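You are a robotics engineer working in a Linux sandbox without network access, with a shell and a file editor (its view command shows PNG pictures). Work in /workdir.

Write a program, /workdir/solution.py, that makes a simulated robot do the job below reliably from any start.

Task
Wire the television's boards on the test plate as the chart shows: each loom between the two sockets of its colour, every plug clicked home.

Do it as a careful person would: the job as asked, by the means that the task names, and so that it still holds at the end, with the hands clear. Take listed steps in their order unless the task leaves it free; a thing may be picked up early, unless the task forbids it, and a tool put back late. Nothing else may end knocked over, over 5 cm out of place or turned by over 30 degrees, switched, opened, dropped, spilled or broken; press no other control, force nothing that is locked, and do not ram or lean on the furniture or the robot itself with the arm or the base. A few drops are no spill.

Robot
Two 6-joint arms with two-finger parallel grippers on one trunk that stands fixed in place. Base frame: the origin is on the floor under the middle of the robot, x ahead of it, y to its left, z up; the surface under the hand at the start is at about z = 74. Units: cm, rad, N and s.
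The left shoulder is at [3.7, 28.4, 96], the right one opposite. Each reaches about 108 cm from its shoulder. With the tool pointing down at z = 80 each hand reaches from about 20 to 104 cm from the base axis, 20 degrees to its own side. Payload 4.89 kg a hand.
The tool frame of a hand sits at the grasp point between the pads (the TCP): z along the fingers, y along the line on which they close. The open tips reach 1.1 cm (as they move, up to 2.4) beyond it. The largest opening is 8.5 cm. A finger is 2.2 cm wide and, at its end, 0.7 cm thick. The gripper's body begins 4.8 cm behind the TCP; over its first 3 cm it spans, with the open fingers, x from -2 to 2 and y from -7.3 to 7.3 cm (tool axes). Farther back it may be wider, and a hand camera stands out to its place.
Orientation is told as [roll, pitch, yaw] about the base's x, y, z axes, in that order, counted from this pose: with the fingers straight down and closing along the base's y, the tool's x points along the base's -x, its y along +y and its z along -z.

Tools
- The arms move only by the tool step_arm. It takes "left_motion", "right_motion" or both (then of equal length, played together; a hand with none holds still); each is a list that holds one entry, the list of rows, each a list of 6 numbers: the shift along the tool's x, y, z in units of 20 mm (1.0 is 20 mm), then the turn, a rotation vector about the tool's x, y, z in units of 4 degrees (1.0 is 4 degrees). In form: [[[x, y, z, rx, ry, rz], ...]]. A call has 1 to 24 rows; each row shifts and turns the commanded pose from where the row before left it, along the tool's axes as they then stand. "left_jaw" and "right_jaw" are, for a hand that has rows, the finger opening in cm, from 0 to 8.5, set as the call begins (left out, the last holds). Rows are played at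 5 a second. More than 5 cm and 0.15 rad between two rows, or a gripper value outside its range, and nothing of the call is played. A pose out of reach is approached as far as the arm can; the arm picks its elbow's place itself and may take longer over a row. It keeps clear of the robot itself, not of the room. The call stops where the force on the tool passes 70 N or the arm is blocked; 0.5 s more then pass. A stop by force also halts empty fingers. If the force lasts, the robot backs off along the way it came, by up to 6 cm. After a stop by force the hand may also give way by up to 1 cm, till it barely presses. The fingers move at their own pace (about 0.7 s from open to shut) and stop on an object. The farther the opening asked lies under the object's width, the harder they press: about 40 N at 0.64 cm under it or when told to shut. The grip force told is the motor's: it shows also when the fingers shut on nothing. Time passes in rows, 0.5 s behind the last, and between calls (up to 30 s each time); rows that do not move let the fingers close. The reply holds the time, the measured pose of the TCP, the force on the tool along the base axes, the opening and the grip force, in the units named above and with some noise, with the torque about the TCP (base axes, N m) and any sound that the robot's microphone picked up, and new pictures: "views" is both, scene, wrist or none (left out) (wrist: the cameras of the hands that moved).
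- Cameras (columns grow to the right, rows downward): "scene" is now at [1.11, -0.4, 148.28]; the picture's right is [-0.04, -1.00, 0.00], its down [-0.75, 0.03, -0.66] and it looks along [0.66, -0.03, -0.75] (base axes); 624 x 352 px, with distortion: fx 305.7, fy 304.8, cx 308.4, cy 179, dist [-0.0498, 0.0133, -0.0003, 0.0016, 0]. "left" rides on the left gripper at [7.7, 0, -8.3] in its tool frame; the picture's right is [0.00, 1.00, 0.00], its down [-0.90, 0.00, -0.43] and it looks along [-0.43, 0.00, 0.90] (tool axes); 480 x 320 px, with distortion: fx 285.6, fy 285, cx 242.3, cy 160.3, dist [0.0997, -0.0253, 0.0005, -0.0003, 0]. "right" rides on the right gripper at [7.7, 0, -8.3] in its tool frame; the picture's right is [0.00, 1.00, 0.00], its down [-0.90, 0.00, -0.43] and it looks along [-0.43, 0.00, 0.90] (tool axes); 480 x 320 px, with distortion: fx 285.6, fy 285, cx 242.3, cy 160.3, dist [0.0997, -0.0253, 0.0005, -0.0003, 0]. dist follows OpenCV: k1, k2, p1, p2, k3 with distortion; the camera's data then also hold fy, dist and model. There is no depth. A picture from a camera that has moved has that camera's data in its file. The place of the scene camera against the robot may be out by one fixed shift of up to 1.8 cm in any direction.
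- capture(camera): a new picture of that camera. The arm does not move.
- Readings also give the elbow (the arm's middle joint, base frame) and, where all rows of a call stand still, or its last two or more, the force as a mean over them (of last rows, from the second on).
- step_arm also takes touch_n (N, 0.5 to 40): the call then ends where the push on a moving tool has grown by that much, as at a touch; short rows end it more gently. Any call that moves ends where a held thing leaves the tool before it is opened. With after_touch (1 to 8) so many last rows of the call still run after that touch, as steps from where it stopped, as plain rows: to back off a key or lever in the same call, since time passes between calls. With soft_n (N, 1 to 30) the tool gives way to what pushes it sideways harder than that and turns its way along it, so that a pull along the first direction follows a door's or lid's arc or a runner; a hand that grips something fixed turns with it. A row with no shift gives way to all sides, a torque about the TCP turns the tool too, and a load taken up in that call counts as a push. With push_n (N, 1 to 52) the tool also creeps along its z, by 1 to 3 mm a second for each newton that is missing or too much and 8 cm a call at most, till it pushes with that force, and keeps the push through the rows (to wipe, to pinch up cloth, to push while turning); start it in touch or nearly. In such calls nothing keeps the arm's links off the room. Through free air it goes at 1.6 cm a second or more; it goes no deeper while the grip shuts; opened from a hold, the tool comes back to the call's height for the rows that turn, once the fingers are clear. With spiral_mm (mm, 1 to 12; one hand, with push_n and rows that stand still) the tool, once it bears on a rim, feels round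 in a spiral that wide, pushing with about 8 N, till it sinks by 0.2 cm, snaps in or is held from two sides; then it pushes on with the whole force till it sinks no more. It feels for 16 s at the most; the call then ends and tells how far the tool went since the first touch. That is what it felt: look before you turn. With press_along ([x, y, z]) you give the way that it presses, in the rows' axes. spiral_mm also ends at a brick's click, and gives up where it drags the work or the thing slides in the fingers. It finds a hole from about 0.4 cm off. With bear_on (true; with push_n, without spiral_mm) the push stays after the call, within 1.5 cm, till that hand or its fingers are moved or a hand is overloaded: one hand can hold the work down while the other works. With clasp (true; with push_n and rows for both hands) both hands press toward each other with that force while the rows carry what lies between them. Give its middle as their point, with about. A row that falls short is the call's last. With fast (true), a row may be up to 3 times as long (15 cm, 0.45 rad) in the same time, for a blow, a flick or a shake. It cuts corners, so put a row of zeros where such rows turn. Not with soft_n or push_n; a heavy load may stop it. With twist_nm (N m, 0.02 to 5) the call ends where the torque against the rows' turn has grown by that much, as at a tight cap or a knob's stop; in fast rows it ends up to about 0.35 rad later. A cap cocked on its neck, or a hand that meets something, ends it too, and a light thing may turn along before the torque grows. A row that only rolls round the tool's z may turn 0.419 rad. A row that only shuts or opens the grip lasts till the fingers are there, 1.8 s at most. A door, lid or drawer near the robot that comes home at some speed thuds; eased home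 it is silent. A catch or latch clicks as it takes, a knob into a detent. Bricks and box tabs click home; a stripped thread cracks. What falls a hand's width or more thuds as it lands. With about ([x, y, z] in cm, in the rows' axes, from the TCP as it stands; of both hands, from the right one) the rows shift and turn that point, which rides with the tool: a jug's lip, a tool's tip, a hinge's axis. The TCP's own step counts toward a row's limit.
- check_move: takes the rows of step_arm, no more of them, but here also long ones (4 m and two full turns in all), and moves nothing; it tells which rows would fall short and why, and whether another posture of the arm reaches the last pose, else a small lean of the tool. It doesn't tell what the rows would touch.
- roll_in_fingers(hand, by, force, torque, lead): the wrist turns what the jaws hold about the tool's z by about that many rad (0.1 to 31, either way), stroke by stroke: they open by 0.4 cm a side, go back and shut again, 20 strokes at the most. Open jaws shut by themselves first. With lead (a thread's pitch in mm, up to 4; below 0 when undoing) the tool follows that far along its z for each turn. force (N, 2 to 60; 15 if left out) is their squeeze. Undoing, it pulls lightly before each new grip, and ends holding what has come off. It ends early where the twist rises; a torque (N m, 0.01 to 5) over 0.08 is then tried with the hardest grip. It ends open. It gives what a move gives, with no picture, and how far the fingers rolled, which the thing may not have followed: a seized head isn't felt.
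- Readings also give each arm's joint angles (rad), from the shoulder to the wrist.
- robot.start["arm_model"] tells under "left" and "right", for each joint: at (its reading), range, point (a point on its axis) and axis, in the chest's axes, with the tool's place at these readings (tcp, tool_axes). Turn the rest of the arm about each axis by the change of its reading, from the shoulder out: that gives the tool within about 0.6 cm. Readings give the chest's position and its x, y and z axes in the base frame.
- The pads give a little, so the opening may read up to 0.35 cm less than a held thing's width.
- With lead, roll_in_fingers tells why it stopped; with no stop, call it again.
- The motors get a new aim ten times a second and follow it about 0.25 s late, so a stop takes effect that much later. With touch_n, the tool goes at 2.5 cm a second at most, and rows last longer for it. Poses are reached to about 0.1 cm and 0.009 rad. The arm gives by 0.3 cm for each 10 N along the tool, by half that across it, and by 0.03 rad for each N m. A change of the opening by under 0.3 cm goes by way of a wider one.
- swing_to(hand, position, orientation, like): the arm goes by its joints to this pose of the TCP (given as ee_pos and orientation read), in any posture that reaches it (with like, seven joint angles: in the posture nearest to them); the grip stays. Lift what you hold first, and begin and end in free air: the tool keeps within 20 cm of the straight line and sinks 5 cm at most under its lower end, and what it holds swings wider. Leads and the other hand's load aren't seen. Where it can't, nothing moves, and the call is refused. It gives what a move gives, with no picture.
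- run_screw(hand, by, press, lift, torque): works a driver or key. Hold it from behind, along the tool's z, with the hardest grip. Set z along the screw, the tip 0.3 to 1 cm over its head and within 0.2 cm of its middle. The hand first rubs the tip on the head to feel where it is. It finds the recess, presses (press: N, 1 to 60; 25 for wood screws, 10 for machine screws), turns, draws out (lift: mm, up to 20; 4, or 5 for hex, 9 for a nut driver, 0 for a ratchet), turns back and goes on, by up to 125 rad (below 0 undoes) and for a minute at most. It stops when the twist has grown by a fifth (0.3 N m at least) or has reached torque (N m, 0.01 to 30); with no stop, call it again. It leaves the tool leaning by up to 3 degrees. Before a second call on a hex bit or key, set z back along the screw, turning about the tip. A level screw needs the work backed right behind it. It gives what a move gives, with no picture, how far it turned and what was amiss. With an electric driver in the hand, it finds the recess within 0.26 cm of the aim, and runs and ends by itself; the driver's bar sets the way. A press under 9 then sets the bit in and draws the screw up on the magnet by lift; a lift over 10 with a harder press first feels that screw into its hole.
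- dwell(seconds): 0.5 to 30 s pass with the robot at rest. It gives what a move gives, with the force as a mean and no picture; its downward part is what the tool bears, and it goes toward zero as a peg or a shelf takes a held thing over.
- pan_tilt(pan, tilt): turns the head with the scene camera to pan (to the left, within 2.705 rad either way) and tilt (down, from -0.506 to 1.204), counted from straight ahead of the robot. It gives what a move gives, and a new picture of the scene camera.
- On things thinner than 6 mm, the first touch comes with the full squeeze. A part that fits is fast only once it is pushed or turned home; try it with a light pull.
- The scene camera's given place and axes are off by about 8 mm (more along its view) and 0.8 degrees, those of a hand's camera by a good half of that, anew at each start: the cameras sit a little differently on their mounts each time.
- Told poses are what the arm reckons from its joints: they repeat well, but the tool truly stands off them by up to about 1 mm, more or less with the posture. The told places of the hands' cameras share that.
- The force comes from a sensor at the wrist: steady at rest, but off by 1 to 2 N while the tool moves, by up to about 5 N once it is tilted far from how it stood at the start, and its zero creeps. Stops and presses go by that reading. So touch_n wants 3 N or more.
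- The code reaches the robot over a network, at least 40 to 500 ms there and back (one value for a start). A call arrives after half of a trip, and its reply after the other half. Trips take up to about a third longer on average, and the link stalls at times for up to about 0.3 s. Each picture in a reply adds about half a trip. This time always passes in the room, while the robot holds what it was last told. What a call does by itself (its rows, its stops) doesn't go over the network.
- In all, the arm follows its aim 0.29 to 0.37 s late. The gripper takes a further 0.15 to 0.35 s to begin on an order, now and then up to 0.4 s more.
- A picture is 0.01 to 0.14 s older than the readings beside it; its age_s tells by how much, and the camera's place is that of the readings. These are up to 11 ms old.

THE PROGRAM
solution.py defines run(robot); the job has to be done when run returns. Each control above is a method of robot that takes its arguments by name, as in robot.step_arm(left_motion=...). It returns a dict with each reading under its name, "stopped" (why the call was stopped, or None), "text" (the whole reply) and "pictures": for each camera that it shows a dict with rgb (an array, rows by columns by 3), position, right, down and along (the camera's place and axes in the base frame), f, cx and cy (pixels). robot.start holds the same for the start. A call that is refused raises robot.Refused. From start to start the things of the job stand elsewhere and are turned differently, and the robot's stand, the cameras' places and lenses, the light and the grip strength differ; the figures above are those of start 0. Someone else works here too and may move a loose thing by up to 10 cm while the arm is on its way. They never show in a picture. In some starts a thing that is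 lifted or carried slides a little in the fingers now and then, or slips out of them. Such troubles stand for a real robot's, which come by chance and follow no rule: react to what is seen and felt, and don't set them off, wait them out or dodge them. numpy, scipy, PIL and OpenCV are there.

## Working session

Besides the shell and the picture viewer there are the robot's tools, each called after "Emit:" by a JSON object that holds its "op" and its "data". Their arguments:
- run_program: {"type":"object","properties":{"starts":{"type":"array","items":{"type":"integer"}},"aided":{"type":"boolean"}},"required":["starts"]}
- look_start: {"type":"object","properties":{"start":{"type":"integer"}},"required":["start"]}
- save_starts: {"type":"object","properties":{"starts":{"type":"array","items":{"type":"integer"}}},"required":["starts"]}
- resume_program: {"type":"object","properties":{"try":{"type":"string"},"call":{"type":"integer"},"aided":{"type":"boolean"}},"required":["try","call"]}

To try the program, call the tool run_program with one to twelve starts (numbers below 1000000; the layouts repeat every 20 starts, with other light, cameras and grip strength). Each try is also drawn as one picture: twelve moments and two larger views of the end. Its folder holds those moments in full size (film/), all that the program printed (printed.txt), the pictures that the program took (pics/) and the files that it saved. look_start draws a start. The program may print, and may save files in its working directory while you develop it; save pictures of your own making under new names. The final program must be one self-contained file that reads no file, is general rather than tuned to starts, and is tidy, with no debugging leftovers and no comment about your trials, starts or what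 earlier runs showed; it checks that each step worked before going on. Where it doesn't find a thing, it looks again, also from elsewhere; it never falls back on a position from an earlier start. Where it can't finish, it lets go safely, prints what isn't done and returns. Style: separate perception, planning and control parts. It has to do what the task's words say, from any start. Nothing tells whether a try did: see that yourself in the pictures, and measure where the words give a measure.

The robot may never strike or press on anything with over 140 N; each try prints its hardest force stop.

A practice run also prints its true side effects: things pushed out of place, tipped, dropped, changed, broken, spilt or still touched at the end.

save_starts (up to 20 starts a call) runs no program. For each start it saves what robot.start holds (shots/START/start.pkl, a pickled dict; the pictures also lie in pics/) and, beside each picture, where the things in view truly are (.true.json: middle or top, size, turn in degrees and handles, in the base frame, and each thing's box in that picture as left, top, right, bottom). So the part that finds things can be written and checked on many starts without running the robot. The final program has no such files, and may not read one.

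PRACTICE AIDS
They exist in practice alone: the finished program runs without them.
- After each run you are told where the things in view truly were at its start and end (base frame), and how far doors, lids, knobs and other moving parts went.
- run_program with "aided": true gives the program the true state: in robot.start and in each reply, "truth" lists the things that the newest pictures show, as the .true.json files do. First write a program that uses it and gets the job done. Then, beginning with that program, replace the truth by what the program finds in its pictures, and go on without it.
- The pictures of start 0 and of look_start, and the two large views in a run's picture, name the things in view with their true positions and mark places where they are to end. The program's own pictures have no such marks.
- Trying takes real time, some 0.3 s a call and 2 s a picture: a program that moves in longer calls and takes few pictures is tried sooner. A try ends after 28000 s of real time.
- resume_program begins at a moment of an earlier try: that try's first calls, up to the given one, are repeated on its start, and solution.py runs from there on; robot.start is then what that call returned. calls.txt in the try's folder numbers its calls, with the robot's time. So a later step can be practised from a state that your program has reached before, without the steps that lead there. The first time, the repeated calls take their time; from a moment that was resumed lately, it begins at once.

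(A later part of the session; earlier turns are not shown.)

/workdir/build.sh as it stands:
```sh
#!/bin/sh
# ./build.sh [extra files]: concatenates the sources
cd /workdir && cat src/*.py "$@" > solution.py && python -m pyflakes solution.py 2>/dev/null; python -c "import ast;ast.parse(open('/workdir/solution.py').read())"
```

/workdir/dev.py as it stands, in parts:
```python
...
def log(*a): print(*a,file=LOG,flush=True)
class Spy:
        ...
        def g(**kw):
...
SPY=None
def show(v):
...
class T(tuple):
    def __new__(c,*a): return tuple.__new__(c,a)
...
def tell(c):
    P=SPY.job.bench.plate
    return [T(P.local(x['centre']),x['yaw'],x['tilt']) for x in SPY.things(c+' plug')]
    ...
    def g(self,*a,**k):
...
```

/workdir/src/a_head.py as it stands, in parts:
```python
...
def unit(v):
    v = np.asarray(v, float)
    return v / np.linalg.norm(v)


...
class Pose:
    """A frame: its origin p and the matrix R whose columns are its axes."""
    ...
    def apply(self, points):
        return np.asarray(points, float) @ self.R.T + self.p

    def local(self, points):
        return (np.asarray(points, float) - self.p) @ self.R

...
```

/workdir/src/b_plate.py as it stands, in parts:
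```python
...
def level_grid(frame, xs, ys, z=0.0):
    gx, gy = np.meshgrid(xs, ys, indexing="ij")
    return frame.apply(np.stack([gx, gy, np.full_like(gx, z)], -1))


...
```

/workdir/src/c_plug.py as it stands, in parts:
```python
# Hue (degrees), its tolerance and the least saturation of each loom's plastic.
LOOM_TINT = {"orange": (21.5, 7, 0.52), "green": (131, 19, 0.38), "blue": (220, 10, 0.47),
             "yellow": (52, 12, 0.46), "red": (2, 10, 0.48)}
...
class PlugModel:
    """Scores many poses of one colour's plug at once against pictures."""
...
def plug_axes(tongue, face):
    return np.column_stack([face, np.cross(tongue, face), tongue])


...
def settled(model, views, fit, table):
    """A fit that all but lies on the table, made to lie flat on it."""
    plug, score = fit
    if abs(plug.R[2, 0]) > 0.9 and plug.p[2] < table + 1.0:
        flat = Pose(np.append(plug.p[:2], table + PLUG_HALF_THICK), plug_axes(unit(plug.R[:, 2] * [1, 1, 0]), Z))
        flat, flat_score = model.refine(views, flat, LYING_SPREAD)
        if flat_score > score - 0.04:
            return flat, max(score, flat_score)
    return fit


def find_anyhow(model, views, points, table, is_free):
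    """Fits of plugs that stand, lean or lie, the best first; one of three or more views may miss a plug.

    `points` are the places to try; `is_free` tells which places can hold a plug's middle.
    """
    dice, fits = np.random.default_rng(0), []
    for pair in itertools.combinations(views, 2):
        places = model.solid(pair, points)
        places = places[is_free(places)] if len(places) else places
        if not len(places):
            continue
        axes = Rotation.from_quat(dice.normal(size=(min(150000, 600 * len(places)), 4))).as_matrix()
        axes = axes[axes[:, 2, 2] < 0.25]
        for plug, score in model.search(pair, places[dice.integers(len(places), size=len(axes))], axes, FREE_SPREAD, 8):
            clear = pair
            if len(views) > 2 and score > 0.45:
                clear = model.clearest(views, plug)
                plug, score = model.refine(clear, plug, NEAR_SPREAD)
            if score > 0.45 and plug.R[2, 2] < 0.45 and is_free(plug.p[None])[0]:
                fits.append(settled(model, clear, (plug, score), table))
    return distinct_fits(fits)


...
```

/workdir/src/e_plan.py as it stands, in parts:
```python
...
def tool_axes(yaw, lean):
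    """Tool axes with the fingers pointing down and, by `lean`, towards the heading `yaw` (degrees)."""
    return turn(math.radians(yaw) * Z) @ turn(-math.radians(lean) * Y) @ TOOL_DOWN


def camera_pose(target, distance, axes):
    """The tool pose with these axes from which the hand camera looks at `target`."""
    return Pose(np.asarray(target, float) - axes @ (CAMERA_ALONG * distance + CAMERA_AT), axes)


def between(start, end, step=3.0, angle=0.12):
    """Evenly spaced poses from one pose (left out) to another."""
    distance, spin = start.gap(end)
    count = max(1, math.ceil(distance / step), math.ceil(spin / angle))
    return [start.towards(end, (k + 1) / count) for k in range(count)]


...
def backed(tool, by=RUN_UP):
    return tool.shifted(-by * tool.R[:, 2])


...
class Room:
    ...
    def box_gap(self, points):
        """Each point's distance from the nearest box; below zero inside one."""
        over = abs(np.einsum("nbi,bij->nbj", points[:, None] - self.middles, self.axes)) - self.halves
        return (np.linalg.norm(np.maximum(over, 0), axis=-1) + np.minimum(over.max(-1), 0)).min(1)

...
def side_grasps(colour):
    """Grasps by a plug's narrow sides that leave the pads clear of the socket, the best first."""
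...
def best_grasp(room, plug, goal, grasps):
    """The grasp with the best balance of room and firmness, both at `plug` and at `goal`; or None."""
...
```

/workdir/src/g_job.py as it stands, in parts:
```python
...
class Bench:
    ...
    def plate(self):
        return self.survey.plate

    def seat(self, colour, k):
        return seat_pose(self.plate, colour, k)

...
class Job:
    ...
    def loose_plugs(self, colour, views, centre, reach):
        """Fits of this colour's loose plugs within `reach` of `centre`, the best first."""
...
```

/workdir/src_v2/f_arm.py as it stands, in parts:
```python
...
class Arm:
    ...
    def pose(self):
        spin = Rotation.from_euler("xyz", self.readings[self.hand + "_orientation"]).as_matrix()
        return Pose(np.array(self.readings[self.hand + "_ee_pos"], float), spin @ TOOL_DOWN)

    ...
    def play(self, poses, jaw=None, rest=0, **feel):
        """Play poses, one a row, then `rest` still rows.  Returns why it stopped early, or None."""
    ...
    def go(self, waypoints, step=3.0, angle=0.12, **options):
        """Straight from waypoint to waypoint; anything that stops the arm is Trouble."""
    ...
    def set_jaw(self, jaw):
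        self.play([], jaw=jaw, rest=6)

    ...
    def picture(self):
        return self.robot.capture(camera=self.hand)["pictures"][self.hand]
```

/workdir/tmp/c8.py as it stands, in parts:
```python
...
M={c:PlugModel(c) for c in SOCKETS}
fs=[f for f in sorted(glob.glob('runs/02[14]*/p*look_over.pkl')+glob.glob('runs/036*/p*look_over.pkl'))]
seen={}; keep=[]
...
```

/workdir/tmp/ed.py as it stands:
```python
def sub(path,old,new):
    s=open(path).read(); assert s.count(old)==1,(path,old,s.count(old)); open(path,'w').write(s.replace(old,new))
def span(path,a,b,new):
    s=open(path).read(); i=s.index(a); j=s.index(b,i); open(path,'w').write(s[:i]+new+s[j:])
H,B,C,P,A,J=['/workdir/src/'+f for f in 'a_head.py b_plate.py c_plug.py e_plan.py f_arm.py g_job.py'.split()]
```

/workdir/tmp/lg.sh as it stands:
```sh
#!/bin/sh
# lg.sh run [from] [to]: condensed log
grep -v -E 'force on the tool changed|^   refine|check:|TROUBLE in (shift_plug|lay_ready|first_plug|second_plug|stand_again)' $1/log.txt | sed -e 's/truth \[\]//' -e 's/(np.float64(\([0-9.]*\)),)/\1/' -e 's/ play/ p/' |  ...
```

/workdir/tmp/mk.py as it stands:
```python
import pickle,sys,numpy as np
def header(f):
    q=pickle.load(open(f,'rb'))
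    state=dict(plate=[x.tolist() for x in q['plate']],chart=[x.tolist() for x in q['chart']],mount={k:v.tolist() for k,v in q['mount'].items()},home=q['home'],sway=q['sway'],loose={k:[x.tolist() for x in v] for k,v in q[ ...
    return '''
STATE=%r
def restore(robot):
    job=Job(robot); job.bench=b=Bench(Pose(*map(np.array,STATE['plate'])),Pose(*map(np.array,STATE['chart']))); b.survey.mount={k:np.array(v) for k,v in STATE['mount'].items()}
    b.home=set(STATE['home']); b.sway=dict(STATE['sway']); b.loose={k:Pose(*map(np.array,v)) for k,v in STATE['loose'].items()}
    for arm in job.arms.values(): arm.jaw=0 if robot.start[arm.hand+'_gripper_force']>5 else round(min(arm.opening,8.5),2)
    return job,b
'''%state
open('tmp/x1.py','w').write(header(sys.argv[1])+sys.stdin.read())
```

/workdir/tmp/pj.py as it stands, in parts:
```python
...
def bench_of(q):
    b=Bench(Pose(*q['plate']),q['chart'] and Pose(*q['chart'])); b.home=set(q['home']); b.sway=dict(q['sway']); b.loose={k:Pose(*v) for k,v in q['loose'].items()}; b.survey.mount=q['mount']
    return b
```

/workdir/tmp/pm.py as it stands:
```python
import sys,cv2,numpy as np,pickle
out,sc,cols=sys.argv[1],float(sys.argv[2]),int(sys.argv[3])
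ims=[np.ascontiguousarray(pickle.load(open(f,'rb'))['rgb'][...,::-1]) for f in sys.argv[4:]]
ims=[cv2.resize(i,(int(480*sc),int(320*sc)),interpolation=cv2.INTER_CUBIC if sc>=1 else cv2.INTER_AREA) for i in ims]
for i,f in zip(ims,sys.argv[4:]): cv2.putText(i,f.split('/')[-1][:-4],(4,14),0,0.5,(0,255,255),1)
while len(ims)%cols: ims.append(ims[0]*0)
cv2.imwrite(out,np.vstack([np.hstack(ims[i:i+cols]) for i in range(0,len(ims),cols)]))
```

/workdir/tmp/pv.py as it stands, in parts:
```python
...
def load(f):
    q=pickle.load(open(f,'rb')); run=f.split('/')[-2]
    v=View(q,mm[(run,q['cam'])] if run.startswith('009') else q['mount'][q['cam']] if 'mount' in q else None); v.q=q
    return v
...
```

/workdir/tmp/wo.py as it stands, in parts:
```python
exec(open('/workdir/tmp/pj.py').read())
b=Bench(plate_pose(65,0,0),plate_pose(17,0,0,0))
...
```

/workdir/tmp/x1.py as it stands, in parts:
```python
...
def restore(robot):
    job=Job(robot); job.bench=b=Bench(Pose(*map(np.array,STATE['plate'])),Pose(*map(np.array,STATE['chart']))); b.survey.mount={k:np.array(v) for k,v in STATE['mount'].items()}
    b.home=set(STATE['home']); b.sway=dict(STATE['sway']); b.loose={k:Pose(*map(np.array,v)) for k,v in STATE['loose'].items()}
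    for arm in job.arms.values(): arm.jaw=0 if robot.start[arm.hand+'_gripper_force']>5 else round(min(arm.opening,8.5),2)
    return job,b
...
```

View /workdir/tmp/m.png

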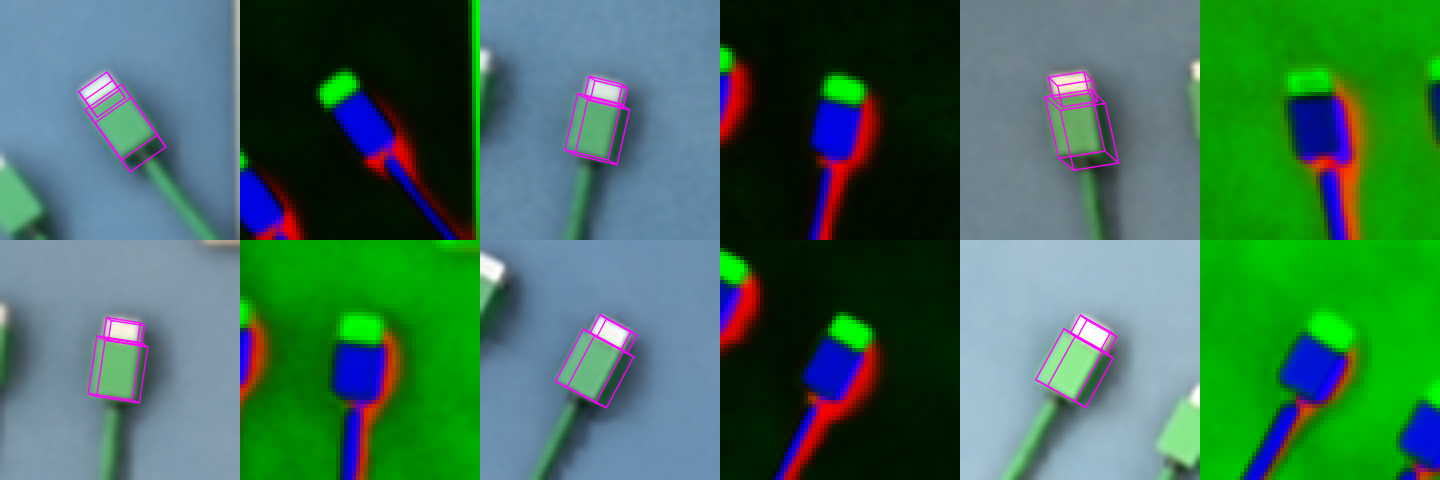

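```bash
cd /workdir && cat tmp/pj.py && sed -i 's/"green": (131, 19, 0.38)/"green": (143, 31, 0.32)/' src/c_plug.py && cat > tmp/c10.py <<'E'
exec(open('tmp/pj.py').read())
from multiprocessing import Pool
import re
cv2.setNumThreads(1)
groups=[]
for d in sorted(glob.glob('runs/02[14]*')+glob.glob('runs/036*')+glob.glob('runs/03[345]*')):
    fs=sorted(glob.glob(d+'/p*_look_closely.pkl'),key=lambda f:int(re.findall(r'/p(\d+)',f)[0])); last=-9
    for f in fs:
        n=int(re.findall(r'/p(\d+)',f)[0])
        if n-last>5: groups.append([])
        groups[-1].append(f); last=n
groups=[g for g in groups if '_g_' in g[0] and len(g)>1]
def one(g):
    out=[]
    for tint in ((131,19,.38),(143,31,.32)):
        LOOM_TINT['green']=tint
        vs=[load(f) for f in g]; job=Job.__new__(Job); job.bench=bench_of(vs[0]); job.models={'green':PlugModel('green')}
        if 'green' not in job.bench.loose: return g[0],[]
        c=job.bench.loose['green'].p
        for k in (2,3) if len(vs)>2 else (2,):
            room,steps=job.bench.room('green'),np.arange(-4,4,.3); ground=Pose(np.append(c[:2],room.table),np.eye(3))
            pts=np.vstack([level_grid(ground,steps,steps,z).reshape(-1,3) for z in np.arange(.5,6.5,.3)])
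            fits=find_anyhow(job.models['green'],vs[:k],pts,room.table,lambda p:room.box_gap(p)>.33)
            out.append((tint[0],k,[(round(s,2),*job.bench.plate.local(p.p).round(1).tolist()) for p,s in fits[:2]]))
    return g[0],out
with Pool(2) as p:
    for f,o in p.map(one,groups): print(f[5:22],*[('%d/%d %s'%x).replace(', ',' ') for x in o])
E
time python3 tmp/c10.py
```

```text
exec(open('/workdir/tmp/pv.py').read())
exec(open('/workdir/src/f_arm.py').read()+open('/workdir/src/g_job.py').read())
def bench_of(q):
    b=Bench(Pose(*q['plate']),q['chart'] and Pose(*q['chart'])); b.home=set(q['home']); b.sway=dict(q['sway']); b.loose={k:Pose(*v) for k,v in q['loose'].items()}; b.survey.mount=q['mount']
    return bmultiprocessing.pool.RemoteTraceback: 
"""
Traceback (most recent call last):
  File "/workdir/tmp/c10.py", line 17, in one
    vs=[load(f) for f in g]; job=Job.__new__(Job); job.bench=bench_of(vs[0]); job.models={'green':PlugModel('green')}
                                                             ~~~~~~~~^^^^^^^
  File "<string>", line 4, in bench_of
TypeError: 'View' object is not subscriptable
"""

The above exception was the direct cause of the following exception:

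Traceback (most recent call last):
  File "/workdir/tmp/c10.py", line 27, in <module>
    for f,o in p.map(one,groups): print(f[5:22],*[('%d/%d %s'%x).replace(', ',' ') for x in o])
               ~~~~~^^^^^^^^^^^^
TypeError: 'View' object is not subscriptable

real	0m0.447s
user	0m0.576s
sys	0m0.068s
```

```bash
cd /workdir && sed -i 's/bench_of(vs\[0\])/bench_of(vs[0].q)/' tmp/c10.py && time python3 tmp/c10.py
```

```text
021_start0/p086_g 131/2 [(0.6 4.8 -18.0 3.5)] 143/2 [(0.65 4.8 -18.0 3.6)]
021_start18/p105_ 131/2 [(0.63 6.1 -17.4 3.2)] 143/2 [(0.64 6.2 -17.4 3.2)]
024_start1/p085_g 131/2 [(0.62 5.8 -17.9 2.8)] 143/2 [(0.58 5.7 -17.8 2.9)]
024_start2/p085_g 131/2 [(0.65 6.3 -17.6 3.2)] 143/2 [(0.7 6.3 -17.6 3.2)]
024_start3/p140_g 131/2 [(0.58 6.0 -17.9 2.8)] 143/2 [(0.57 6.0 -17.9 2.7)]
024_start4/p133_g 131/2 [(0.63 6.0 -17.8 3.3)] 143/2 [(0.63 6.0 -17.8 3.3)]
024_start5/p085_g 131/2 [(0.59 5.9 -17.8 2.8)] 143/2 [(0.6 5.9 -17.9 2.8)]
024_start6/p123_g 131/2 [(0.63 5.7 -17.9 2.9)] 143/2 [(0.63 5.6 -17.8 3.0)]
034_start0/p003_g 131/2 [] 131/3 [] 143/2 [(0.46 1.3 -15.4 3.2)] 143/3 [(0.46 1.3 -15.4 3.2)]
034_start0/p025_g 131/2 [(0.68 -4.2 -11.6 2.6)] 143/2 [(0.68 -4.2 -11.6 2.7) (0.51 -4.8 -9.5 1.9)]
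034_start0/p041_g 131/2 [] 131/3 [(0.46 1.6 -18.0 2.0)] 143/2 [] 143/3 [(0.49 1.4 -20.3 5.0) (0.47 1.8 -18.8 2.5)]
034_start0/p063_g 131/2 [(0.67 -1.1 -20.6 1.3)] 143/2 [(0.72 -1.1 -20.5 1.2)]
034_start0/p081_g 131/2 [(0.63 5.9 -16.9 3.5)] 143/2 [(0.67 6.0 -16.9 3.5)]
035_start4/p040_g 131/2 [(0.45 5.8 -17.9 3.3)] 131/3 [(0.56 5.7 -17.8 3.4)] 143/2 [] 143/3 [(0.56 5.7 -17.8 3.4)]
036_start27/p088_ 131/2 [(0.62 6.0 -17.8 3.3)] 143/2 [(0.64 6.0 -17.8 3.3)]
036_start28/p080_
036_start28/p096_
036_start28/p117_
036_start28/p133_
036_start28/p171_ 131/2 [(0.63 5.9 -17.8 2.7)] 143/2 [(0.66 5.9 -17.8 2.7)]
036_start29/p087_ 131/2 [(0.66 5.9 -17.8 3.3)] 143/2 [(0.67 5.9 -17.8 3.3)]
036_start30/p090_ 131/2 [(0.59 5.8 -17.9 2.7)] 143/2 [(0.56 5.9 -18.0 2.8)]
036_start30/p105_ 131/2 [(0.62 6.1 -17.8 2.7)] 143/2 [(0.62 6.1 -17.8 2.7)]
036_start30/p120_ 131/2 [(0.65 6.7 -17.9 2.8)] 143/2 [(0.64 6.7 -17.9 2.8)]
real	0m32.616s
user	1m1.063s
sys	0m1.563s
```

```bash
cd /workdir && cat > tmp/e1.py <<'E'
exec(open('tmp/ed.py').read())
sub(C,'"green": (143, 31, 0.32)','"green": (141, 30, 0.33)')
sub(C,'if abs(plug.R[2, 0]) > 0.9 and plug.p[2] < table + 1.0:','if abs(plug.R[2, 2]) < 0.45 and plug.p[2] < table + 1.0:')
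sub(C,'''            if score > 0.45 and plug.R[2, 2] < 0.45 and is_free(plug.p[None])[0]:
                fits.append(settled(model, clear, (plug, score), table))
''','''            plug, score = settled(model, clear, (plug, score), table)
            lowest = plug.apply(model.body_outline[0])[:, 2].min()
            if score > 0.45 and plug.R[2, 2] < 0.45 and lowest > table - 0.3 and is_free(plug.p[None])[0]:
                fits.append((plug, score))
''')
E
python3 tmp/e1.py; cat > tmp/c11.py <<'E'
exec(open('tmp/pj.py').read())
for g,c in ((('p080','p083'),[40.56,-15.95,74.48]),(('p096','p099'),[36.48,-13.81,74.48]),(('p133','p136'),[36.48,-13.81,74.48])):
    vs=[load(glob.glob('runs/036_start28/%s*'%f)[0]) for f in g]; job=Job.__new__(Job); job.bench=bench_of(vs[0].q); job.models={'green':PlugModel('green')}
    for p,s in job.loose_plugs('green',vs,np.array(c),4): print(g,round(s,2),job.bench.plate.local(p.p),p.R[:,2],p.R[:,0])
E
python3 tmp/c11.py; ./build.sh dev.py
```

```text
Traceback (most recent call last):
  File "/workdir/tmp/c11.py", line 3, in <module>
    vs=[load(glob.glob('runs/036_start28/%s*'%f)[0]) for f in g]; job=Job.__new__(Job); job.bench=bench_of(vs[0].q); job.models={'green':PlugModel('green')}
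             ~~~~~~~~~~~~~~~~~~~~~~~~~~~~~~~~~~~^^^
IndexError: list index out of range
```

Emit:
{"op": "run_program", "data": {"starts": [31,32,33,34]}}

```text
start 31: the program ran to its end; ended at 458 s after 246 calls; force stops 0; side effects: none; picture: runs/038_start31/film.png
truly, at the start (base frame, cm): red loom middle [56.8, 27.2, 74.3]; red plug middle [51.1, 20.7, 74.5], turned -102.0 degrees; red plug middle [55.2, 18.7, 74.5], turned -165.0 degrees; yellow loom middle [67.9, 29.5, 74.3]; yellow plug middle [66.3, 21.1, 74.5], turned 63.0 degrees; yellow plug middle [70.9, 21.5, 74.5], turned 111.0 degrees; blue loom middle [67.0, -41.3, 74.3]; blue plug middle [66.1, -32.7, 74.5], turned 74.0 degrees; blue plug middle [70.6, -33.5, 74.5], turned 93.0 degrees; green loom middle [51.5, -38.9, 74.3]; green plug middle [51.3, -30.3, 74.5], turned -86.0 degrees; green plug middle [55.8, -31.5, 74.5], turned -118.0 degrees; orange loom middle [79.4, -40.8, 74.3]; orange plug middle [78.2, -32.3, 74.5], turned 4.0 degrees; orange plug middle [82.7, -32.9, 74.5], turned -123.0 degrees
truly, at the end (base frame, cm): red loom middle [61.4, -2.7, 85.4]; red plug middle [61.0, 2.0, 77.3], turned -179.0 degrees; red plug middle [61.0, -6.5, 77.2], turned -179.0 degrees; yellow loom middle [73.2, 6.5, 84.6]; yellow plug middle [69.7, 2.0, 77.2], turned -180.0 degrees; yellow plug middle [77.9, 8.0, 77.3], turned 179.0 degrees; blue loom middle [69.3, -7.2, 84.6]; blue plug middle [73.5, -6.5, 77.2], turned 180.0 degrees; blue plug middle [66.0, -11.5, 77.2], turned -179.0 degrees; green loom middle [67.9, -17.3, 84.6]; green plug middle [61.0, -16.5, 77.3], turned -180.0 degrees; green plug middle [74.0, -15.0, 77.2], turned 180.0 degrees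; orange loom middle [68.3, -23.4, 84.9]; orange plug middle [63.5, -21.8, 77.3], turned -180.0 degrees; orange plug middle [73.0, -22.0, 77.3], turned 180.0 degrees
All five looms are wired.

start 32: the program ran to its end; ended at 583 s after 307 calls; force stops 0; side effects: none; picture: runs/038_start32/film.png
truly, at the start (base frame, cm): red loom middle [57.5, 41.3, 74.3]; red plug middle [54.2, 33.3, 74.5], turned -83.0 degrees; red plug middle [58.8, 32.8, 74.5], turned -146.0 degrees; yellow loom middle [81.6, 41.7, 74.3]; yellow plug middle [80.2, 33.2, 74.5], turned 64.0 degrees; yellow plug middle [84.8, 33.7, 74.5], turned 112.0 degrees; blue loom middle [67.2, -27.1, 74.3]; blue plug middle [65.0, -18.8, 74.5], turned 83.0 degrees; blue plug middle [69.6, -18.9, 74.5], turned 102.0 degrees; green loom middle [53.5, -25.7, 74.3]; green plug middle [55.5, -17.4, 74.5], turned -100.0 degrees; green plug middle [59.5, -19.6, 74.5], turned -132.0 degrees; orange loom middle [78.4, -26.9, 74.3]; orange plug middle [77.4, -18.4, 74.5], turned 3.0 degrees; orange plug middle [81.9, -19.1, 74.5], turned -124.0 degrees
truly, at the end (base frame, cm): red loom middle [61.1, 12.3, 85.4]; red plug middle [61.0, 17.0, 77.3], turned 180.0 degrees; red plug middle [61.0, 8.5, 77.3], turned 180.0 degrees; yellow loom middle [73.2, 21.3, 84.7]; yellow plug middle [69.7, 17.0, 77.2], turned -179.0 degrees; yellow plug middle [77.8, 23.0, 77.3], turned -180.0 degrees; blue loom middle [69.1, 7.9, 84.6]; blue plug middle [73.5, 8.5, 77.3], turned 180.0 degrees; blue plug middle [66.0, 3.5, 77.2], turned -180.0 degrees; green loom middle [67.8, -2.3, 84.6]; green plug middle [61.0, -1.5, 77.3], turned 179.0 degrees; green plug middle [74.0, 0.0, 77.2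], turned 179.0 degrees; orange loom middle [68.5, -8.6, 84.9]; orange plug middle [63.5, -6.8, 77.3], turned 179.0 degrees; orange plug middle [73.0, -7.0, 77.2], turned 180.0 degrees
green: the fingers shut to 1.72 cm on a width of 1.50 cm
green: the fingers shut to 1.00 cm on a width of 1.50 cm
red: the left arm was stopped: what it held has slipped
All five looms are wired.

start 33: the program ran to its end; ended at 535 s after 275 calls; force stops 0; side effects: none; picture: runs/038_start33/film.png
truly, at the start (base frame, cm): red loom middle [41.6, 38.5, 74.3]; red plug middle [42.4, 29.9, 74.5], turned -55.0 degrees; red plug middle [46.7, 31.6, 74.5], turned -118.0 degrees; yellow loom middle [74.9, 43.1, 74.3]; yellow plug middle [69.3, 36.5, 74.5], turned 34.0 degrees; yellow plug middle [73.5, 34.6, 74.5], turned 81.0 degrees; blue loom middle [58.4, -27.1, 74.3]; blue plug middle [60.4, -18.8, 74.5], turned 55.0 degrees; blue plug middle [64.4, -21.0, 74.5], turned 73.0 degrees; green loom middle [41.9, -10.0, 74.3]; green plug middle [39.5, -1.8, 74.5], turned -71.0 degrees; green plug middle [44.1, -1.7, 74.5], turned -103.0 degrees; orange loom middle [72.0, -23.7, 74.3]; orange plug middle [72.2, -15.1, 74.5], turned -6.0 degrees; orange plug middle [76.6, -16.4, 74.5], turned -133.0 degrees; wiring chart middle [92.2, 9.9, 87.3], turned -89.0 degrees
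truly, at the end (base frame, cm): red loom middle [56.4, 12.2, 85.3]; red plug middle [56.0, 17.0, 77.2], turned -179.0 degrees; red plug middle [56.0, 8.5, 77.2], turned 180.0 degrees; yellow loom middle [68.3, 21.4, 84.6]; yellow plug middle [64.7, 17.0, 77.2], turned 180.0 degrees; yellow plug middle [72.9, 23.0, 77.3], turned -179.0 degrees; blue loom middle [64.1, 8.1, 84.4]; blue plug middle [68.5, 8.5, 77.3], turned -180.0 degrees; blue plug middle [61.0, 3.5, 77.2], turned -180.0 degrees; green loom middle [62.9, -2.3, 84.6]; green plug middle [56.0, -1.5, 77.3], turned 179.0 degrees; green plug middle [69.0, 0.0, 77.2], turned 180.0 degrees; orange loom middle [63.2, -8.6, 84.9]; orange plug middle [58.5, -6.8, 77.3], turned 179.0 degrees; orange plug middle [67.9, -7.0, 77.3], turned 180.0 degrees; screen cloth middle [75.9, 62.8, 75.3], its own corners [[64.1, 52.4, 74.1], [85.2, 52.4, 74.1], [86.9, 72.1, 74.4], [65.1, 72.6, 74.2]], 43% lying open
yellow: the fingers met something short of the plug
All five looms are wired.

start 34: the program ran to its end; ended at 691 s after 316 calls; force stops 0; side effects: none; picture: runs/038_start34/film.png
truly, at the start (base frame, cm): red loom middle [54.6, 28.1, 74.3]; red plug middle [55.6, 19.6, 74.5], turned -54.0 degrees; red plug middle [59.9, 21.3, 74.5], turned -116.0 degrees; yellow loom middle [69.2, 27.3, 74.3]; yellow plug middle [70.7, 18.8, 74.5], turned 84.0 degrees; yellow plug middle [74.9, 20.8, 74.5], turned 132.0 degrees; blue loom middle [75.0, -36.6, 74.3]; blue plug middle [71.9, -28.6, 74.5], turned 89.0 degrees; blue plug middle [76.5, -28.1, 74.5], turned 107.0 degrees; green loom middle [54.8, -36.9, 74.3]; green plug middle [51.9, -28.8, 74.5], turned -67.0 degrees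; green plug middle [56.5, -28.5, 74.5], turned -99.0 degrees; orange loom middle [83.4, -40.7, 74.3]; orange plug middle [78.5, -33.6, 74.5], turned 30.0 degrees; orange plug middle [82.9, -32.1, 74.5], turned -97.0 degrees
truly, at the end (base frame, cm): red loom middle [61.2, -2.8, 85.4]; red plug middle [61.0, 2.0, 77.3], turned -179.0 degrees; red plug middle [61.0, -6.5, 77.2], turned -180.0 degrees; yellow loom middle [73.1, 6.7, 84.5]; yellow plug middle [69.7, 2.0, 77.2], turned -179.0 degrees; yellow plug middle [77.9, 8.0, 77.3], turned -179.0 degrees; blue loom middle [69.0, -6.8, 84.4]; blue plug middle [73.5, -6.5, 77.2], turned -179.0 degrees; blue plug middle [66.0, -11.5, 77.3], turned -180.0 degrees; green loom middle [67.8, -17.3, 84.6]; green plug middle [61.0, -16.5, 77.3], turned 179.0 degrees; green plug middle [74.0, -15.0, 77.3], turned 180.0 degrees; orange loom middle [68.3, -23.5, 84.9]; orange plug middle [63.5, -21.8, 77.3], turned 180.0 degrees; orange plug middle [73.0, -22.0, 77.3], turned -179.0 degrees
red: the left arm was stopped: what it held has slipped
All five looms are wired.
```

```bash
cd /workdir; for s in 31 32 33 34; do echo "== $s"; grep -A3 -E '^\[[0-9]+\] close_on' runs/038_start$s/log.txt | grep -v 'force on the tool' | grep -A1 -E 'close_on.*a\[[^]]* -(1.00|0.9[0-9])\] n' | grep -v '^--' | paste - - | sed -E 's/ +/ /g; s/.*P\((\[[^]]*\]) (a[^]]*\]) (n[^]]*\]).*G\((.*)\).*(opening [0-9.]+|shut to [0-9.]+).*/\1 \2 \3 \4 \5/' | head -2; done; tmp/lg.sh runs/038_start32 | sed -n '/second_plug green/,/first_plug orange/p;/first_plug red/,$p'; tmp/lg.sh runs/038_start33 | sed -n '/first_plug yellow/,/first_plug red/p'; tmp/lg.sh runs/038_start34 | sed -n '/first_plug red/,$p'
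```

```text
== 31
[7.04 7.92 1.87] a[0.28 -0.03 -0.96] n[-0.96 0.10 -0.28] slant70 at[0.25 0 0.09] play0.65 c0.07 opening 2.81
[4.49 -25.31 1.34] a[0.08 -0.04 -1.00] n[-1.00 0.06 -0.08] slant55 at[0.25 0 -0.07] play0.65 c0.06 opening 2.11
== 32
[6.47 7.88 1.97] a[0.32 -0.02 -0.95] n[-0.95 0.05 -0.32] slant70 at[0.25 0 -0.61] play0.65 c0.31 opening 2.79
[3.25 -17.31 3.43] a[-0.42 -0.01 -0.91] n[-0.87 0.28 0.40] slant55 at[0.25 0 -0.07] play0.65 c0.06 shut to 1.72
== 33
[6.60 7.86 1.99] a[0.29 -0.02 -0.96] n[-0.96 0.06 -0.29] slant62 at[0.25 0 -0.69] play0.65 c0.29 opening 2.81
[3.32 -16.49 3.39] a[-0.28 0.01 -0.96] n[-0.94 0.19 0.28] slant55 at[0.25 0 -0.07] play0.65 c0.06 opening 1.51
== 34
[6.94 7.96 1.91] a[0.30 -0.03 -0.95] n[-0.95 0.07 -0.30] slant70 at[0.25 0 0.09] play0.65 c0.07 opening 2.80
[3.20 -16.39 3.38] a[-0.29 0.01 -0.96] n[-0.94 0.17 0.28] slant55 at[0.25 0 -0.07] play0.65 c0.06 opening 1.52
[84] second_plug green
[84] look_closely right green [71.25 -7.31 76.79]
   look_closely -> [P([3.17 -17.29 3.47] a[-0.46 -0.01 -0.89] n[0.73 -0.57 -0.38]) [. .]]
[94] close_on right P([3.25 -17.31 3.43] a[-0.42 -0.01 -0.91] n[-0.87 0.28 0.40]) G(slant55 at[0.25 0 -0.07] p0.65 c0.06)
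   TROUBLE in close_on the fingers shut to 1.72 cm on a width of 1.50 cm
[97] let_go
   way_out 2 [-3.99 1.53 3.96] tool z [0.16 -0.17 -0.97]
[99] second_plug green
[99] look_closely right green [71.73 -8.30 77.41]
   look_closely -> [P([3.05 -17.33 3.55] a[-0.51 -0.05 -0.86] n[-0.15 -0.98 0.14]) [. .]]
[109] close_on right P([3.08 -17.33 3.53] a[-0.49 -0.05 -0.87] n[-0.15 -0.98 0.14]) G(slant55 at[0.25 0 -0.27] p0.65 c0.11)
   TROUBLE in close_on the fingers shut to 1.00 cm on a width of 1.50 cm
[112] let_go
[114] second_plug green
[114] look_closely right green [71.60 -8.34 77.49]
   look_closely -> [P([2.54 -17.12 2.65] a[-0.69 -0.04 -0.72] n[0.10 -0.99 -0.04]) [. .]]
[120] stand_again green P([2.54 -17.12 2.65] a[-0.69 -0.04 -0.72] n[0.10 -0.99 -0.04]) P([5.50 -9.00 3.32] a[0 0 -1.00] n[-1.00 0 0]) P([-7.50 -10.50 
[120] shift_plug P([2.70 -16.30 2.85] a[0 0 -1.00] n[-1.00 0 0]) ()
[122] close_on right P([2.54 -17.12 2.65] a[-0.69 -0.04 -0.72] n[-0.10 0.99 0.04]) G(slant50 at[0.04 0.04 -2.36] p0.60 c0.27)
   opening 0.33 off [0.10 0.12 -0.11]
[129] second_plug green
[129] look_closely right green [71.25 -7.31 76.79]
   look_closely -> [P([3.18 -16.53 3.46] a[-0.36 0.03 -0.93] n[-0.81 0.49 0.33]) [. .]]
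[140] close_on right P([3.32 -16.51 3.40] a[-0.31 0.03 -0.95] n[-0.92 0.23 0.31]) G(slant55 at[0.25 0 -0.07] p0.65 c0.06)
   opening 1.52 off [-0.05 0.02 -0.18]
[144] plug_in right green 1 G(slant55 at[0.25 0 -0.07] p0.65 c0.06)
   press (4,) True went [0.09 0.16 -0.80] force [0.60 0.30 2.30] opening 1.52
[150] first_plug orange
[235] first_plug red
   plan_first P([-14.40 24.27 0.50] a[-0.13 -0.99 0] n[0 0 1.00]) twin [0 -4.62 -0.06] (-0.3, -9.0) swing 0 top 23
   plan_first P([-14.30 24.38 0.50] a[-0.11 -0.99 0] n[0 0 1.00]) twin [0 -4.61 0.02] (-0.3, -9.0) swing 0 top 23
[244] close_on left P([-14.30 24.38 0.50] a[-0.11 -0.99 0] n[0 0 1.00]) G(slant55 at[0.25 0 -0.27] p0.50 c0.14)
   opening 2.41 off [0.08 0.21 0.23]
[248] let_go
      [249] ['stopped in row 2 (left hand): the held thing left the tool; the commanded pose is now the measured one']
[251] first_plug red
   plan_first P([-14.42 25.64 0.50] a[-0.24 -0.97 0] n[0 0 1.00]) twin [0 -4.98 0.53] (-0.3, -9.0) swing 0 top 23
   plan_first P([-14.35 25.73 0.50] a[-0.22 -0.97 0] n[0 0 1.00]) twin [0 -5.03 0.61] (-0.3, -9.0) swing 0 top 23
[260] close_on left P([-14.35 25.73 0.50] a[-0.22 -0.97 0] n[0 0 1.00]) G(slant55 at[0.40 0 0.04] p0.65 c0.10)
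   opening 2.41 off [0 0.04 0.06]
[267] plug_in left red 0 G(slant55 at[0.40 0 0.04] p0.65 c0.10)
   press (4,) True went [-0.17 -0.07 -0.97] force [-1.10 1.60 1.00] opening 2.41
[273] second_plug red
[273] look_closely left red [60.74 7.98 77.99]
   look_closely -> [P([-7.46 -1.05 3.91] a[0.02 -0.26 -0.96] n[-1.00 0.05 -0.03]) [. .]]
[283] close_on left P([-7.39 -1.09 3.87] a[0.04 -0.27 -0.96] n[-1.00 -0.02 -0.04]) G(slant55 at[0.25 0 -0.07] p0.65 c0.06)
   opening 2.41 off [0.05 -0.01 -0.06]
[287] plug_in left red 1 G(slant55 at[0.25 0 -0.07] p0.65 c0.06)
   press (4,) True went [-0.05 0.07 -0.97] force [0.90 0.80 -0.10] opening 2.41
[293] inspect
   missing []
[306] let_go
real time 870 s
[163] first_plug yellow
   plan_first P([10.14 25.69 0.50] a[-0.40 -0.92 0] n[0 0 1.00]) twin [0 4.59 -0.08] (0, 8.5) swing 0 top 23
   plan_first P([10.12 25.60 0.50] a[-0.42 -0.91 0] n[0 0 1.00]) twin [0 4.62 0.03] (0, 8.5) swing 0 top 23
[173] close_on left P([10.12 25.60 0.50] a[-0.42 -0.91 0] n[0 0 1.00]) G(slant55 at[0.40 0 0.04] p0.65 c0.10)
   TROUBLE in close_on the fingers met something short of the plug
[175] let_go
[177] first_plug yellow
   plan_first P([10.15 25.67 0.50] a[-0.41 -0.91 0] n[0 0 1.00]) twin [0 4.58 -0.04] (0, 8.5) swing 0 top 23
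   plan_first P([10.15 25.58 0.50] a[-0.42 -0.91 0] n[0 0 1.00]) twin [0 4.62 0.01] (0, 8.5) swing 0 top 23
[186] close_on left P([10.15 25.58 0.50] a[-0.42 -0.91 0] n[0 0 1.00]) G(slant55 at[0.40 0 0.04] p0.65 c0.10)
   opening 1.80 off [0.09 0.04 0.09]
[193] plug_in left yellow 0 G(slant55 at[0.40 0 0.04] p0.65 c0.10)
   press (4,) True went [-0.13 -0.09 -0.99] force [1.40 -0.30 2.70] opening 1.80
[199] second_plug yellow
[199] look_closely left yellow [72.75 31.55 75.26]
   look_closely -> [P([9.69 23.00 1.42] a[0.04 0.02 -1.00] n[-1.00 0.05 -0.03]) [. .]]
[209] close_on left P([9.69 22.99 1.44] a[0.04 0.02 -1.00] n[-1.00 -0.03 -0.04]) G(slant55 at[0.25 0 -0.07] p0.65 c0.06)
   opening 1.85 off [-0.02 0.08 -0.05]
[213] plug_in left yellow 1 G(slant55 at[0.25 0 -0.07] p0.65 c0.06)
   press (4,) True went [-0.13 -0.04 -0.93] force [0.10 -0.40 3.20] opening 1.85
[219] first_plug red
[244] first_plug red
   plan_first P([-12.88 25.57 0.50] a[0.37 -0.93 0] n[0 0 1.00]) twin [0 -4.60 -0.04] (-0.3, -9.0) swing 0 top 23
   plan_first P([-12.92 25.71 0.50] a[0.38 -0.92 0] n[0 0 1.00]) twin [0 -4.60 0] (-0.3, -9.0) swing 0 top 23
[253] close_on left P([-12.92 25.71 0.50] a[0.38 -0.92 0] n[0 0 1.00]) G(slant55 at[0.25 0 -0.27] p0.50 c0.14)
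   opening 2.40 off [0.04 0.02 0.18]
      [258] ['stopped in row 2 (left hand): the held thing left the tool; the commanded pose is now the measured one']
[258] let_go
[260] first_plug red
   plan_first P([-13.86 27.20 0.50] a[0.25 -0.97 0] n[0 0 1.00]) twin [0 -5.09 0.75] (-0.3, -9.0) swing 0 top 23
   plan_first P([-13.85 27.32 0.50] a[0.26 -0.96 0] n[0 0 1.00]) twin [0 -5.11 0.80] (-0.3, -9.0) swing 0 top 23
[269] close_on left P([-13.85 27.32 0.50] a[0.26 -0.96 0] n[0 0 1.00]) G(slant55 at[0.40 0 0.04] p0.65 c0.10)
   opening 2.40 off [-0.03 0.03 0.03]
[276] plug_in left red 0 G(slant55 at[0.40 0 0.04] p0.65 c0.10)
   press (4,) True went [-0.06 0.01 -0.92] force [1.50 0.40 1.30] opening 2.40
[282] second_plug red
[282] look_closely left red [60.68 -7.05 77.97]
   look_closely -> [P([-7.52 -0.97 3.90] a[0.02 -0.26 -0.96] n[1.00 0 0.02]) [. .]]
[292] close_on left P([-7.49 -0.99 3.88] a[0.02 -0.25 -0.97] n[-1.00 -0.05 -0.01]) G(slant55 at[0.25 0 -0.07] p0.65 c0.06)
   opening 2.40 off [0.02 -0.03 -0.04]
[296] plug_in left red 1 G(slant55 at[0.25 0 -0.07] p0.65 c0.06)
   press (4,) True went [-0.18 0.06 -0.89] force [0.40 -0.30 0.90] opening 2.40
[302] inspect
   missing []
[315] let_go
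real time 955 s
```

```bash
cd /workdir && cat > tmp/gs.sh <<'E'
#!/bin/sh
# gs.sh runs...: all grasps of plugs with their outcome
for d in "$@"; do grep -A3 -E '^\[[0-9]+\] close_on' $d/log.txt | grep -v -E 'force on the tool|stops so' | grep -A1 -E '^\[[0-9]+\] close_on' | grep -v '^--' | paste - - | sed -E 's/ +/ /g; s/\] close_on (left|right) P\(/]/; s/n\[[^]]*\]\) G\(/ /; s/\)\t/ /; s/TROUBLE in close_on the fingers//' | sed "s|^|${d#runs/0} |"; done
E
chmod +x tmp/gs.sh; tmp/gs.sh runs/021* runs/024* runs/036* runs/038* | grep ' 0.50\] a' | sed -E 's/.*(slant[0-9]+ at[^]]*\] play[0-9.]+).*opening ([0-9]\.[0-9]).*off.* ([-0-9.]+)\]/\1 \2 \3/' | awk '{k=$1" "$2" "$4" "$5" w"$6; z[k]=z[k]" "$7} END{for(k in z) print k":"z[k]}' | sort | cut -c1-170
python3 tmp/mk.py runs/036_start30/p096_g_second_plug.pkl <<'E'
def _run(robot):
    job,b=restore(robot); c='green'; arm=job.arms['right']; other=job.arms['left']
    plug=b.plate@Pose(np.array([5.77,-17.88,2.72]),Rotation.from_matrix(plug_axes(unit([0.06,-0.01,-1]),unit([-1,0.03,-0.06]))).as_matrix())
    g=best_grasp(b.room(c),plug,b.seat(c,1),side_grasps(c)); log(show(g)); tool=plug@g.hold
    other.go([camera_pose(plug.p+6*Z,36,tool_axes(-90,35))],rest=2)
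    for by in (3,1.5,0.8,0.4,0):
        arm.go([backed(tool,by)],step=0.5,jaw=g.jaw,rest=2); SPY.tag='in'; arm.picture(); log(by,tell(c),arm.force); other.picture()
    for j in (2.2,1.8,1.4,0):
        arm.set_jaw(j); SPY.tag='shut'; arm.picture(); log(j,arm.opening,tell(c),arm.force)
    other.picture()
E
./build.sh dev.py tmp/x1.py
```

```text
38_start33 [173][10.12 0.50] a[-0.42 w-0.91: 0]
slant0 at[-0.40 -2.75] play0.55 w0.0: 0.43
slant0 at[-0.40 -2.75] play0.55 w0.3: -0.06 -0.03 -0.03 -0.02 0.01 0 0 -0.03 -0.02
slant25 at[0.06 -2.65] play0.55 w0.3: -0.02
slant48 at[0.48 0.05] play0.65 w1.7: 0.06
slant55 at[0.25 -0.07] play0.50 w2.4: 0.20
slant55 at[0.25 -0.27] play0.50 w2.3: 0.18 0.15 0.11 0.15 0.17 0.18
slant55 at[0.25 -0.27] play0.50 w2.4: 0.21 0.16 0.23 0.26 0.10 0.23 0.24 0.18
slant55 at[0.25 -0.77] play0.50 w2.3: 0.21
slant55 at[0.40 0.04] play0.50 w1.8: 0.06
slant55 at[0.40 0.04] play0.50 w2.0: 0.07 0.04 0.05 0.02 0.08 0.05 -0.03 0.07 0.05
slant55 at[0.40 0.04] play0.50 w2.1: 0.04 -0.02
slant55 at[0.40 0.04] play0.65 w1.4: 0.02 0.02 0.06 0.11 0.01 0 0.08
slant55 at[0.40 0.04] play0.65 w1.5: 0.04 0.14 0 0.10 0.05 -0.03 0.06 0.07
slant55 at[0.40 0.04] play0.65 w1.7: 0.07 0.03 -0.03 0.08
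slant55 at[0.40 0.04] play0.65 w1.8: 0.03 0.05 0 0.12 0.01 0.04 -0.02 -0.05 0.09 -0.01
slant55 at[0.40 0.04] play0.65 w2.0: 0.05 0.05
slant55 at[0.40 0.04] play0.65 w2.1: 0.08
slant55 at[0.40 0.04] play0.65 w2.3: 0.02
slant55 at[0.40 0.04] play0.65 w2.4: 0.06 0.03
slant55 at[0.40 0.04] play0.65 w2.7: 0.01
slant55 at[0.48 -0.60] play0.65 w2.7: 0.03 0.01 -0.04 -0.02 0.09 -0.03
slant55 at[0.48 -0.60] play0.65 w2.8: -0.04 0.06 0.07 -0.03 0.07 0.04 -0.01 -0.02 0.08
slant55 at[0.48 0.10] play0.65 w2.0: 0
```

Emit:
{"op": "resume_program", "data": {"try": "036_start30", "call": 96, "aided": true}}

```text
start 30: the program ran to its end; ended at 214 s after 25 calls; force stops 0; side effects: green loom a is still touched; green loom is still touched; picture: runs/039_start30/film.png
truly, at the start (base frame, cm): red loom middle [44.7, 17.5, 74.3]; red plug middle [47.1, 9.2, 74.5], turned -44.0 degrees; red plug middle [51.0, 11.6, 74.5], turned -107.0 degrees; yellow loom middle [86.9, 29.9, 74.3]; yellow plug middle [83.3, 22.1, 74.5], turned 49.0 degrees; yellow plug middle [87.8, 21.3, 74.5], turned 97.0 degrees; blue loom middle [67.2, -34.2, 74.3]; blue plug middle [66.6, -25.6, 74.5], turned 72.0 degrees; blue plug middle [71.1, -26.5, 74.5], turned 91.0 degrees; green loom middle [48.1, -27.8, 74.3]; green plug middle [50.2, -19.5, 74.5], turned -101.0 degrees; green plug middle [54.2, -21.8, 74.5], turned -133.0 degrees; orange loom middle [74.3, -33.1, 74.3]; orange plug middle [76.2, -24.8, 74.5], turned -17.0 degrees; orange plug middle [80.3, -26.9, 74.5], turned -144.0 degrees
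truly, at the end (base frame, cm): red loom middle [44.7, 17.5, 74.3]; red plug middle [47.1, 9.2, 74.5], turned -44.0 degrees; red plug middle [51.0, 11.6, 74.5], turned -107.0 degrees; yellow loom middle [86.9, 29.9, 74.3]; yellow plug middle [83.3, 22.1, 74.5], turned 49.0 degrees; yellow plug middle [87.8, 21.3, 74.5], turned 97.0 degrees; blue loom middle [69.3, -2.1, 84.5]; blue plug middle [73.5, -1.5, 77.2], turned -179.0 degrees; blue plug middle [66.0, -6.5, 77.2], turned -179.0 degrees; green loom middle [74.5, -15.0, 85.1]; green plug middle [74.3, -18.9, 76.8], turned 179.0 degrees; green plug middle [74.0, -10.0, 77.3], turned 180.0 degrees; orange loom middle [74.3, -33.1, 74.3]; orange plug middle [76.2, -24.8, 74.5], turned -17.0 degrees; orange plug middle [80.3, -26.9, 74.5], turned -144.0 degrees; wiring chart middle [95.6, -8.5, 87.3], turned -83.0 degrees
```

```bash
cd /workdir && cat runs/039_start30/log.txt | cut -c1-200; python3 tmp/pm.py tmp/m.png 1 3 $(ls runs/039_start30/p*.pkl | sed -n '2p;9p;10p;11p;13p;15p')
```

```text
G(slant70 at[0.25 0 -0.61] play0.65 c0.31)
3 [[5.64 -17.75 2.83] y-180 t3, [5.47 -8.95 3.23] y180 t1] [1.60 -1.50 0.50]
1.5 [[5.64 -17.75 2.83] y-180 t3, [5.47 -8.95 3.23] y180 t1] [1.10 -1.20 0.40]
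0.8 [[5.74 -17.75 2.83] y-179 t1, [5.47 -8.95 3.33] y180 t1] [1.50 -1.10 0.90]
0.4 [[5.74 -17.75 2.83] y-179 t2, [5.47 -8.95 3.33] y180 t1] [1.90 -1.90 0.60]
0 [[5.74 -17.75 2.83] y-179 t2, [5.47 -8.95 3.33] y180 t1] [1.30 -1.70 0.10]
2.2 2.21 [[5.74 -17.75 2.83] y-179 t2, [5.47 -8.95 3.33] y180 t1] [1.50 -1.70 0.20]
1.8 1.81 [[5.74 -17.75 2.83] y-179 t2, [5.47 -8.95 3.33] y180 t1] [1.50 -1.80 0.10]
1.4 1.51 [[5.74 -17.85 2.83] y179 t1, [5.47 -8.95 3.33] y180 t1] [1.60 -2.40 0.60]
0 1.51 [[5.74 -17.85 2.83] y179 t1, [5.47 -8.95 3.33] y180 t0] [1.30 -2.10 0.30]
real time 60 s
```

View /workdir/tmp/m.png

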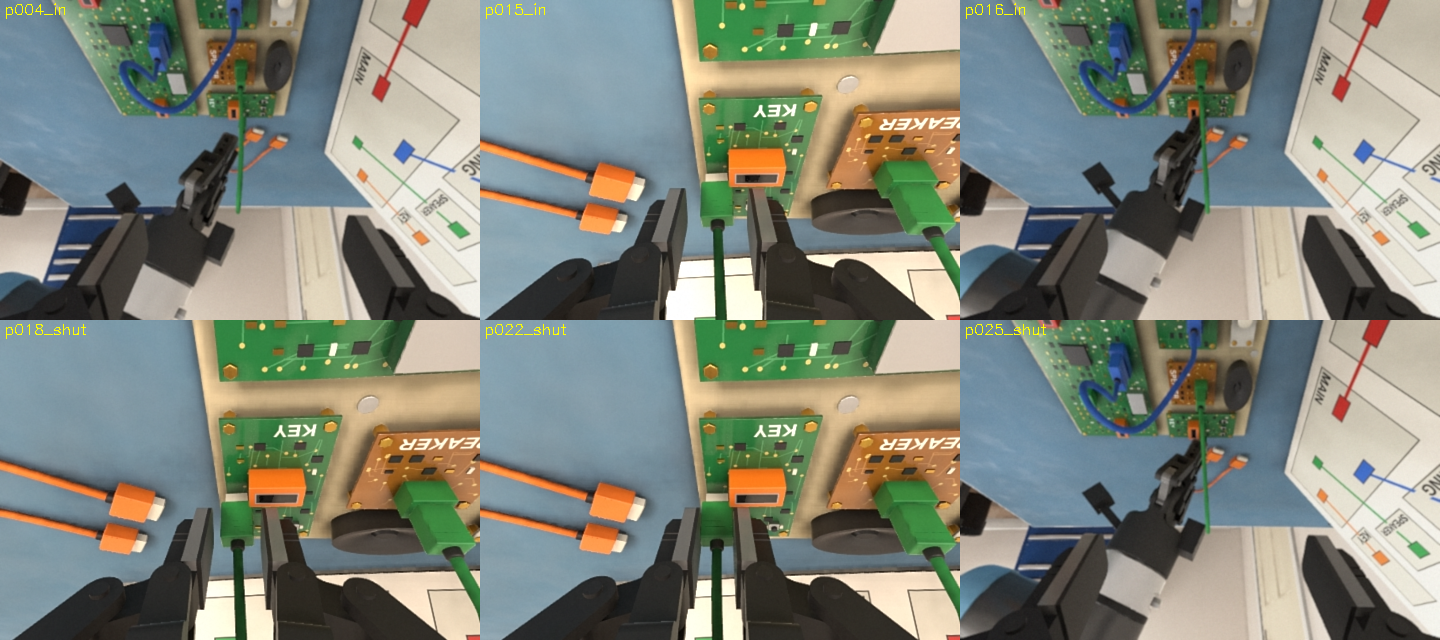

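```bash
cd /workdir && python3 tmp/mk.py runs/036_start30/p096_g_second_plug.pkl <<'E'
def _run(robot):
    job,b=restore(robot); c='green'; arm=job.arms['right']; other=job.arms['left']
    plug=b.plate@Pose(np.array([5.77,-17.88,2.72]),Rotation.from_matrix(plug_axes(unit([0.06,-0.01,-1]),unit([-1,0.03,-0.06]))).as_matrix())
    g=best_grasp(b.room(c),plug,b.seat(c,1),side_grasps(c)); log(show(g)); tool=plug@g.hold
    arm.go([backed(tool, 1.5)], step=1.5, jaw=g.jaw, rest=2)
    arm.play(between(arm.aim, tool, 0.3), touch_n=6)
    SPY.tag='in'; arm.picture(); log(tell(c),arm.force,arm.pose.p-tool.p)
    arm.set_jaw(0); SPY.tag='shut'; arm.picture(); log(arm.opening,tell(c),arm.force)
    arm.play([],rest=8); arm.picture(); log(arm.opening,tell(c),arm.force)
E
./build.sh dev.py tmp/x1.py
```

```text
(no output)
```

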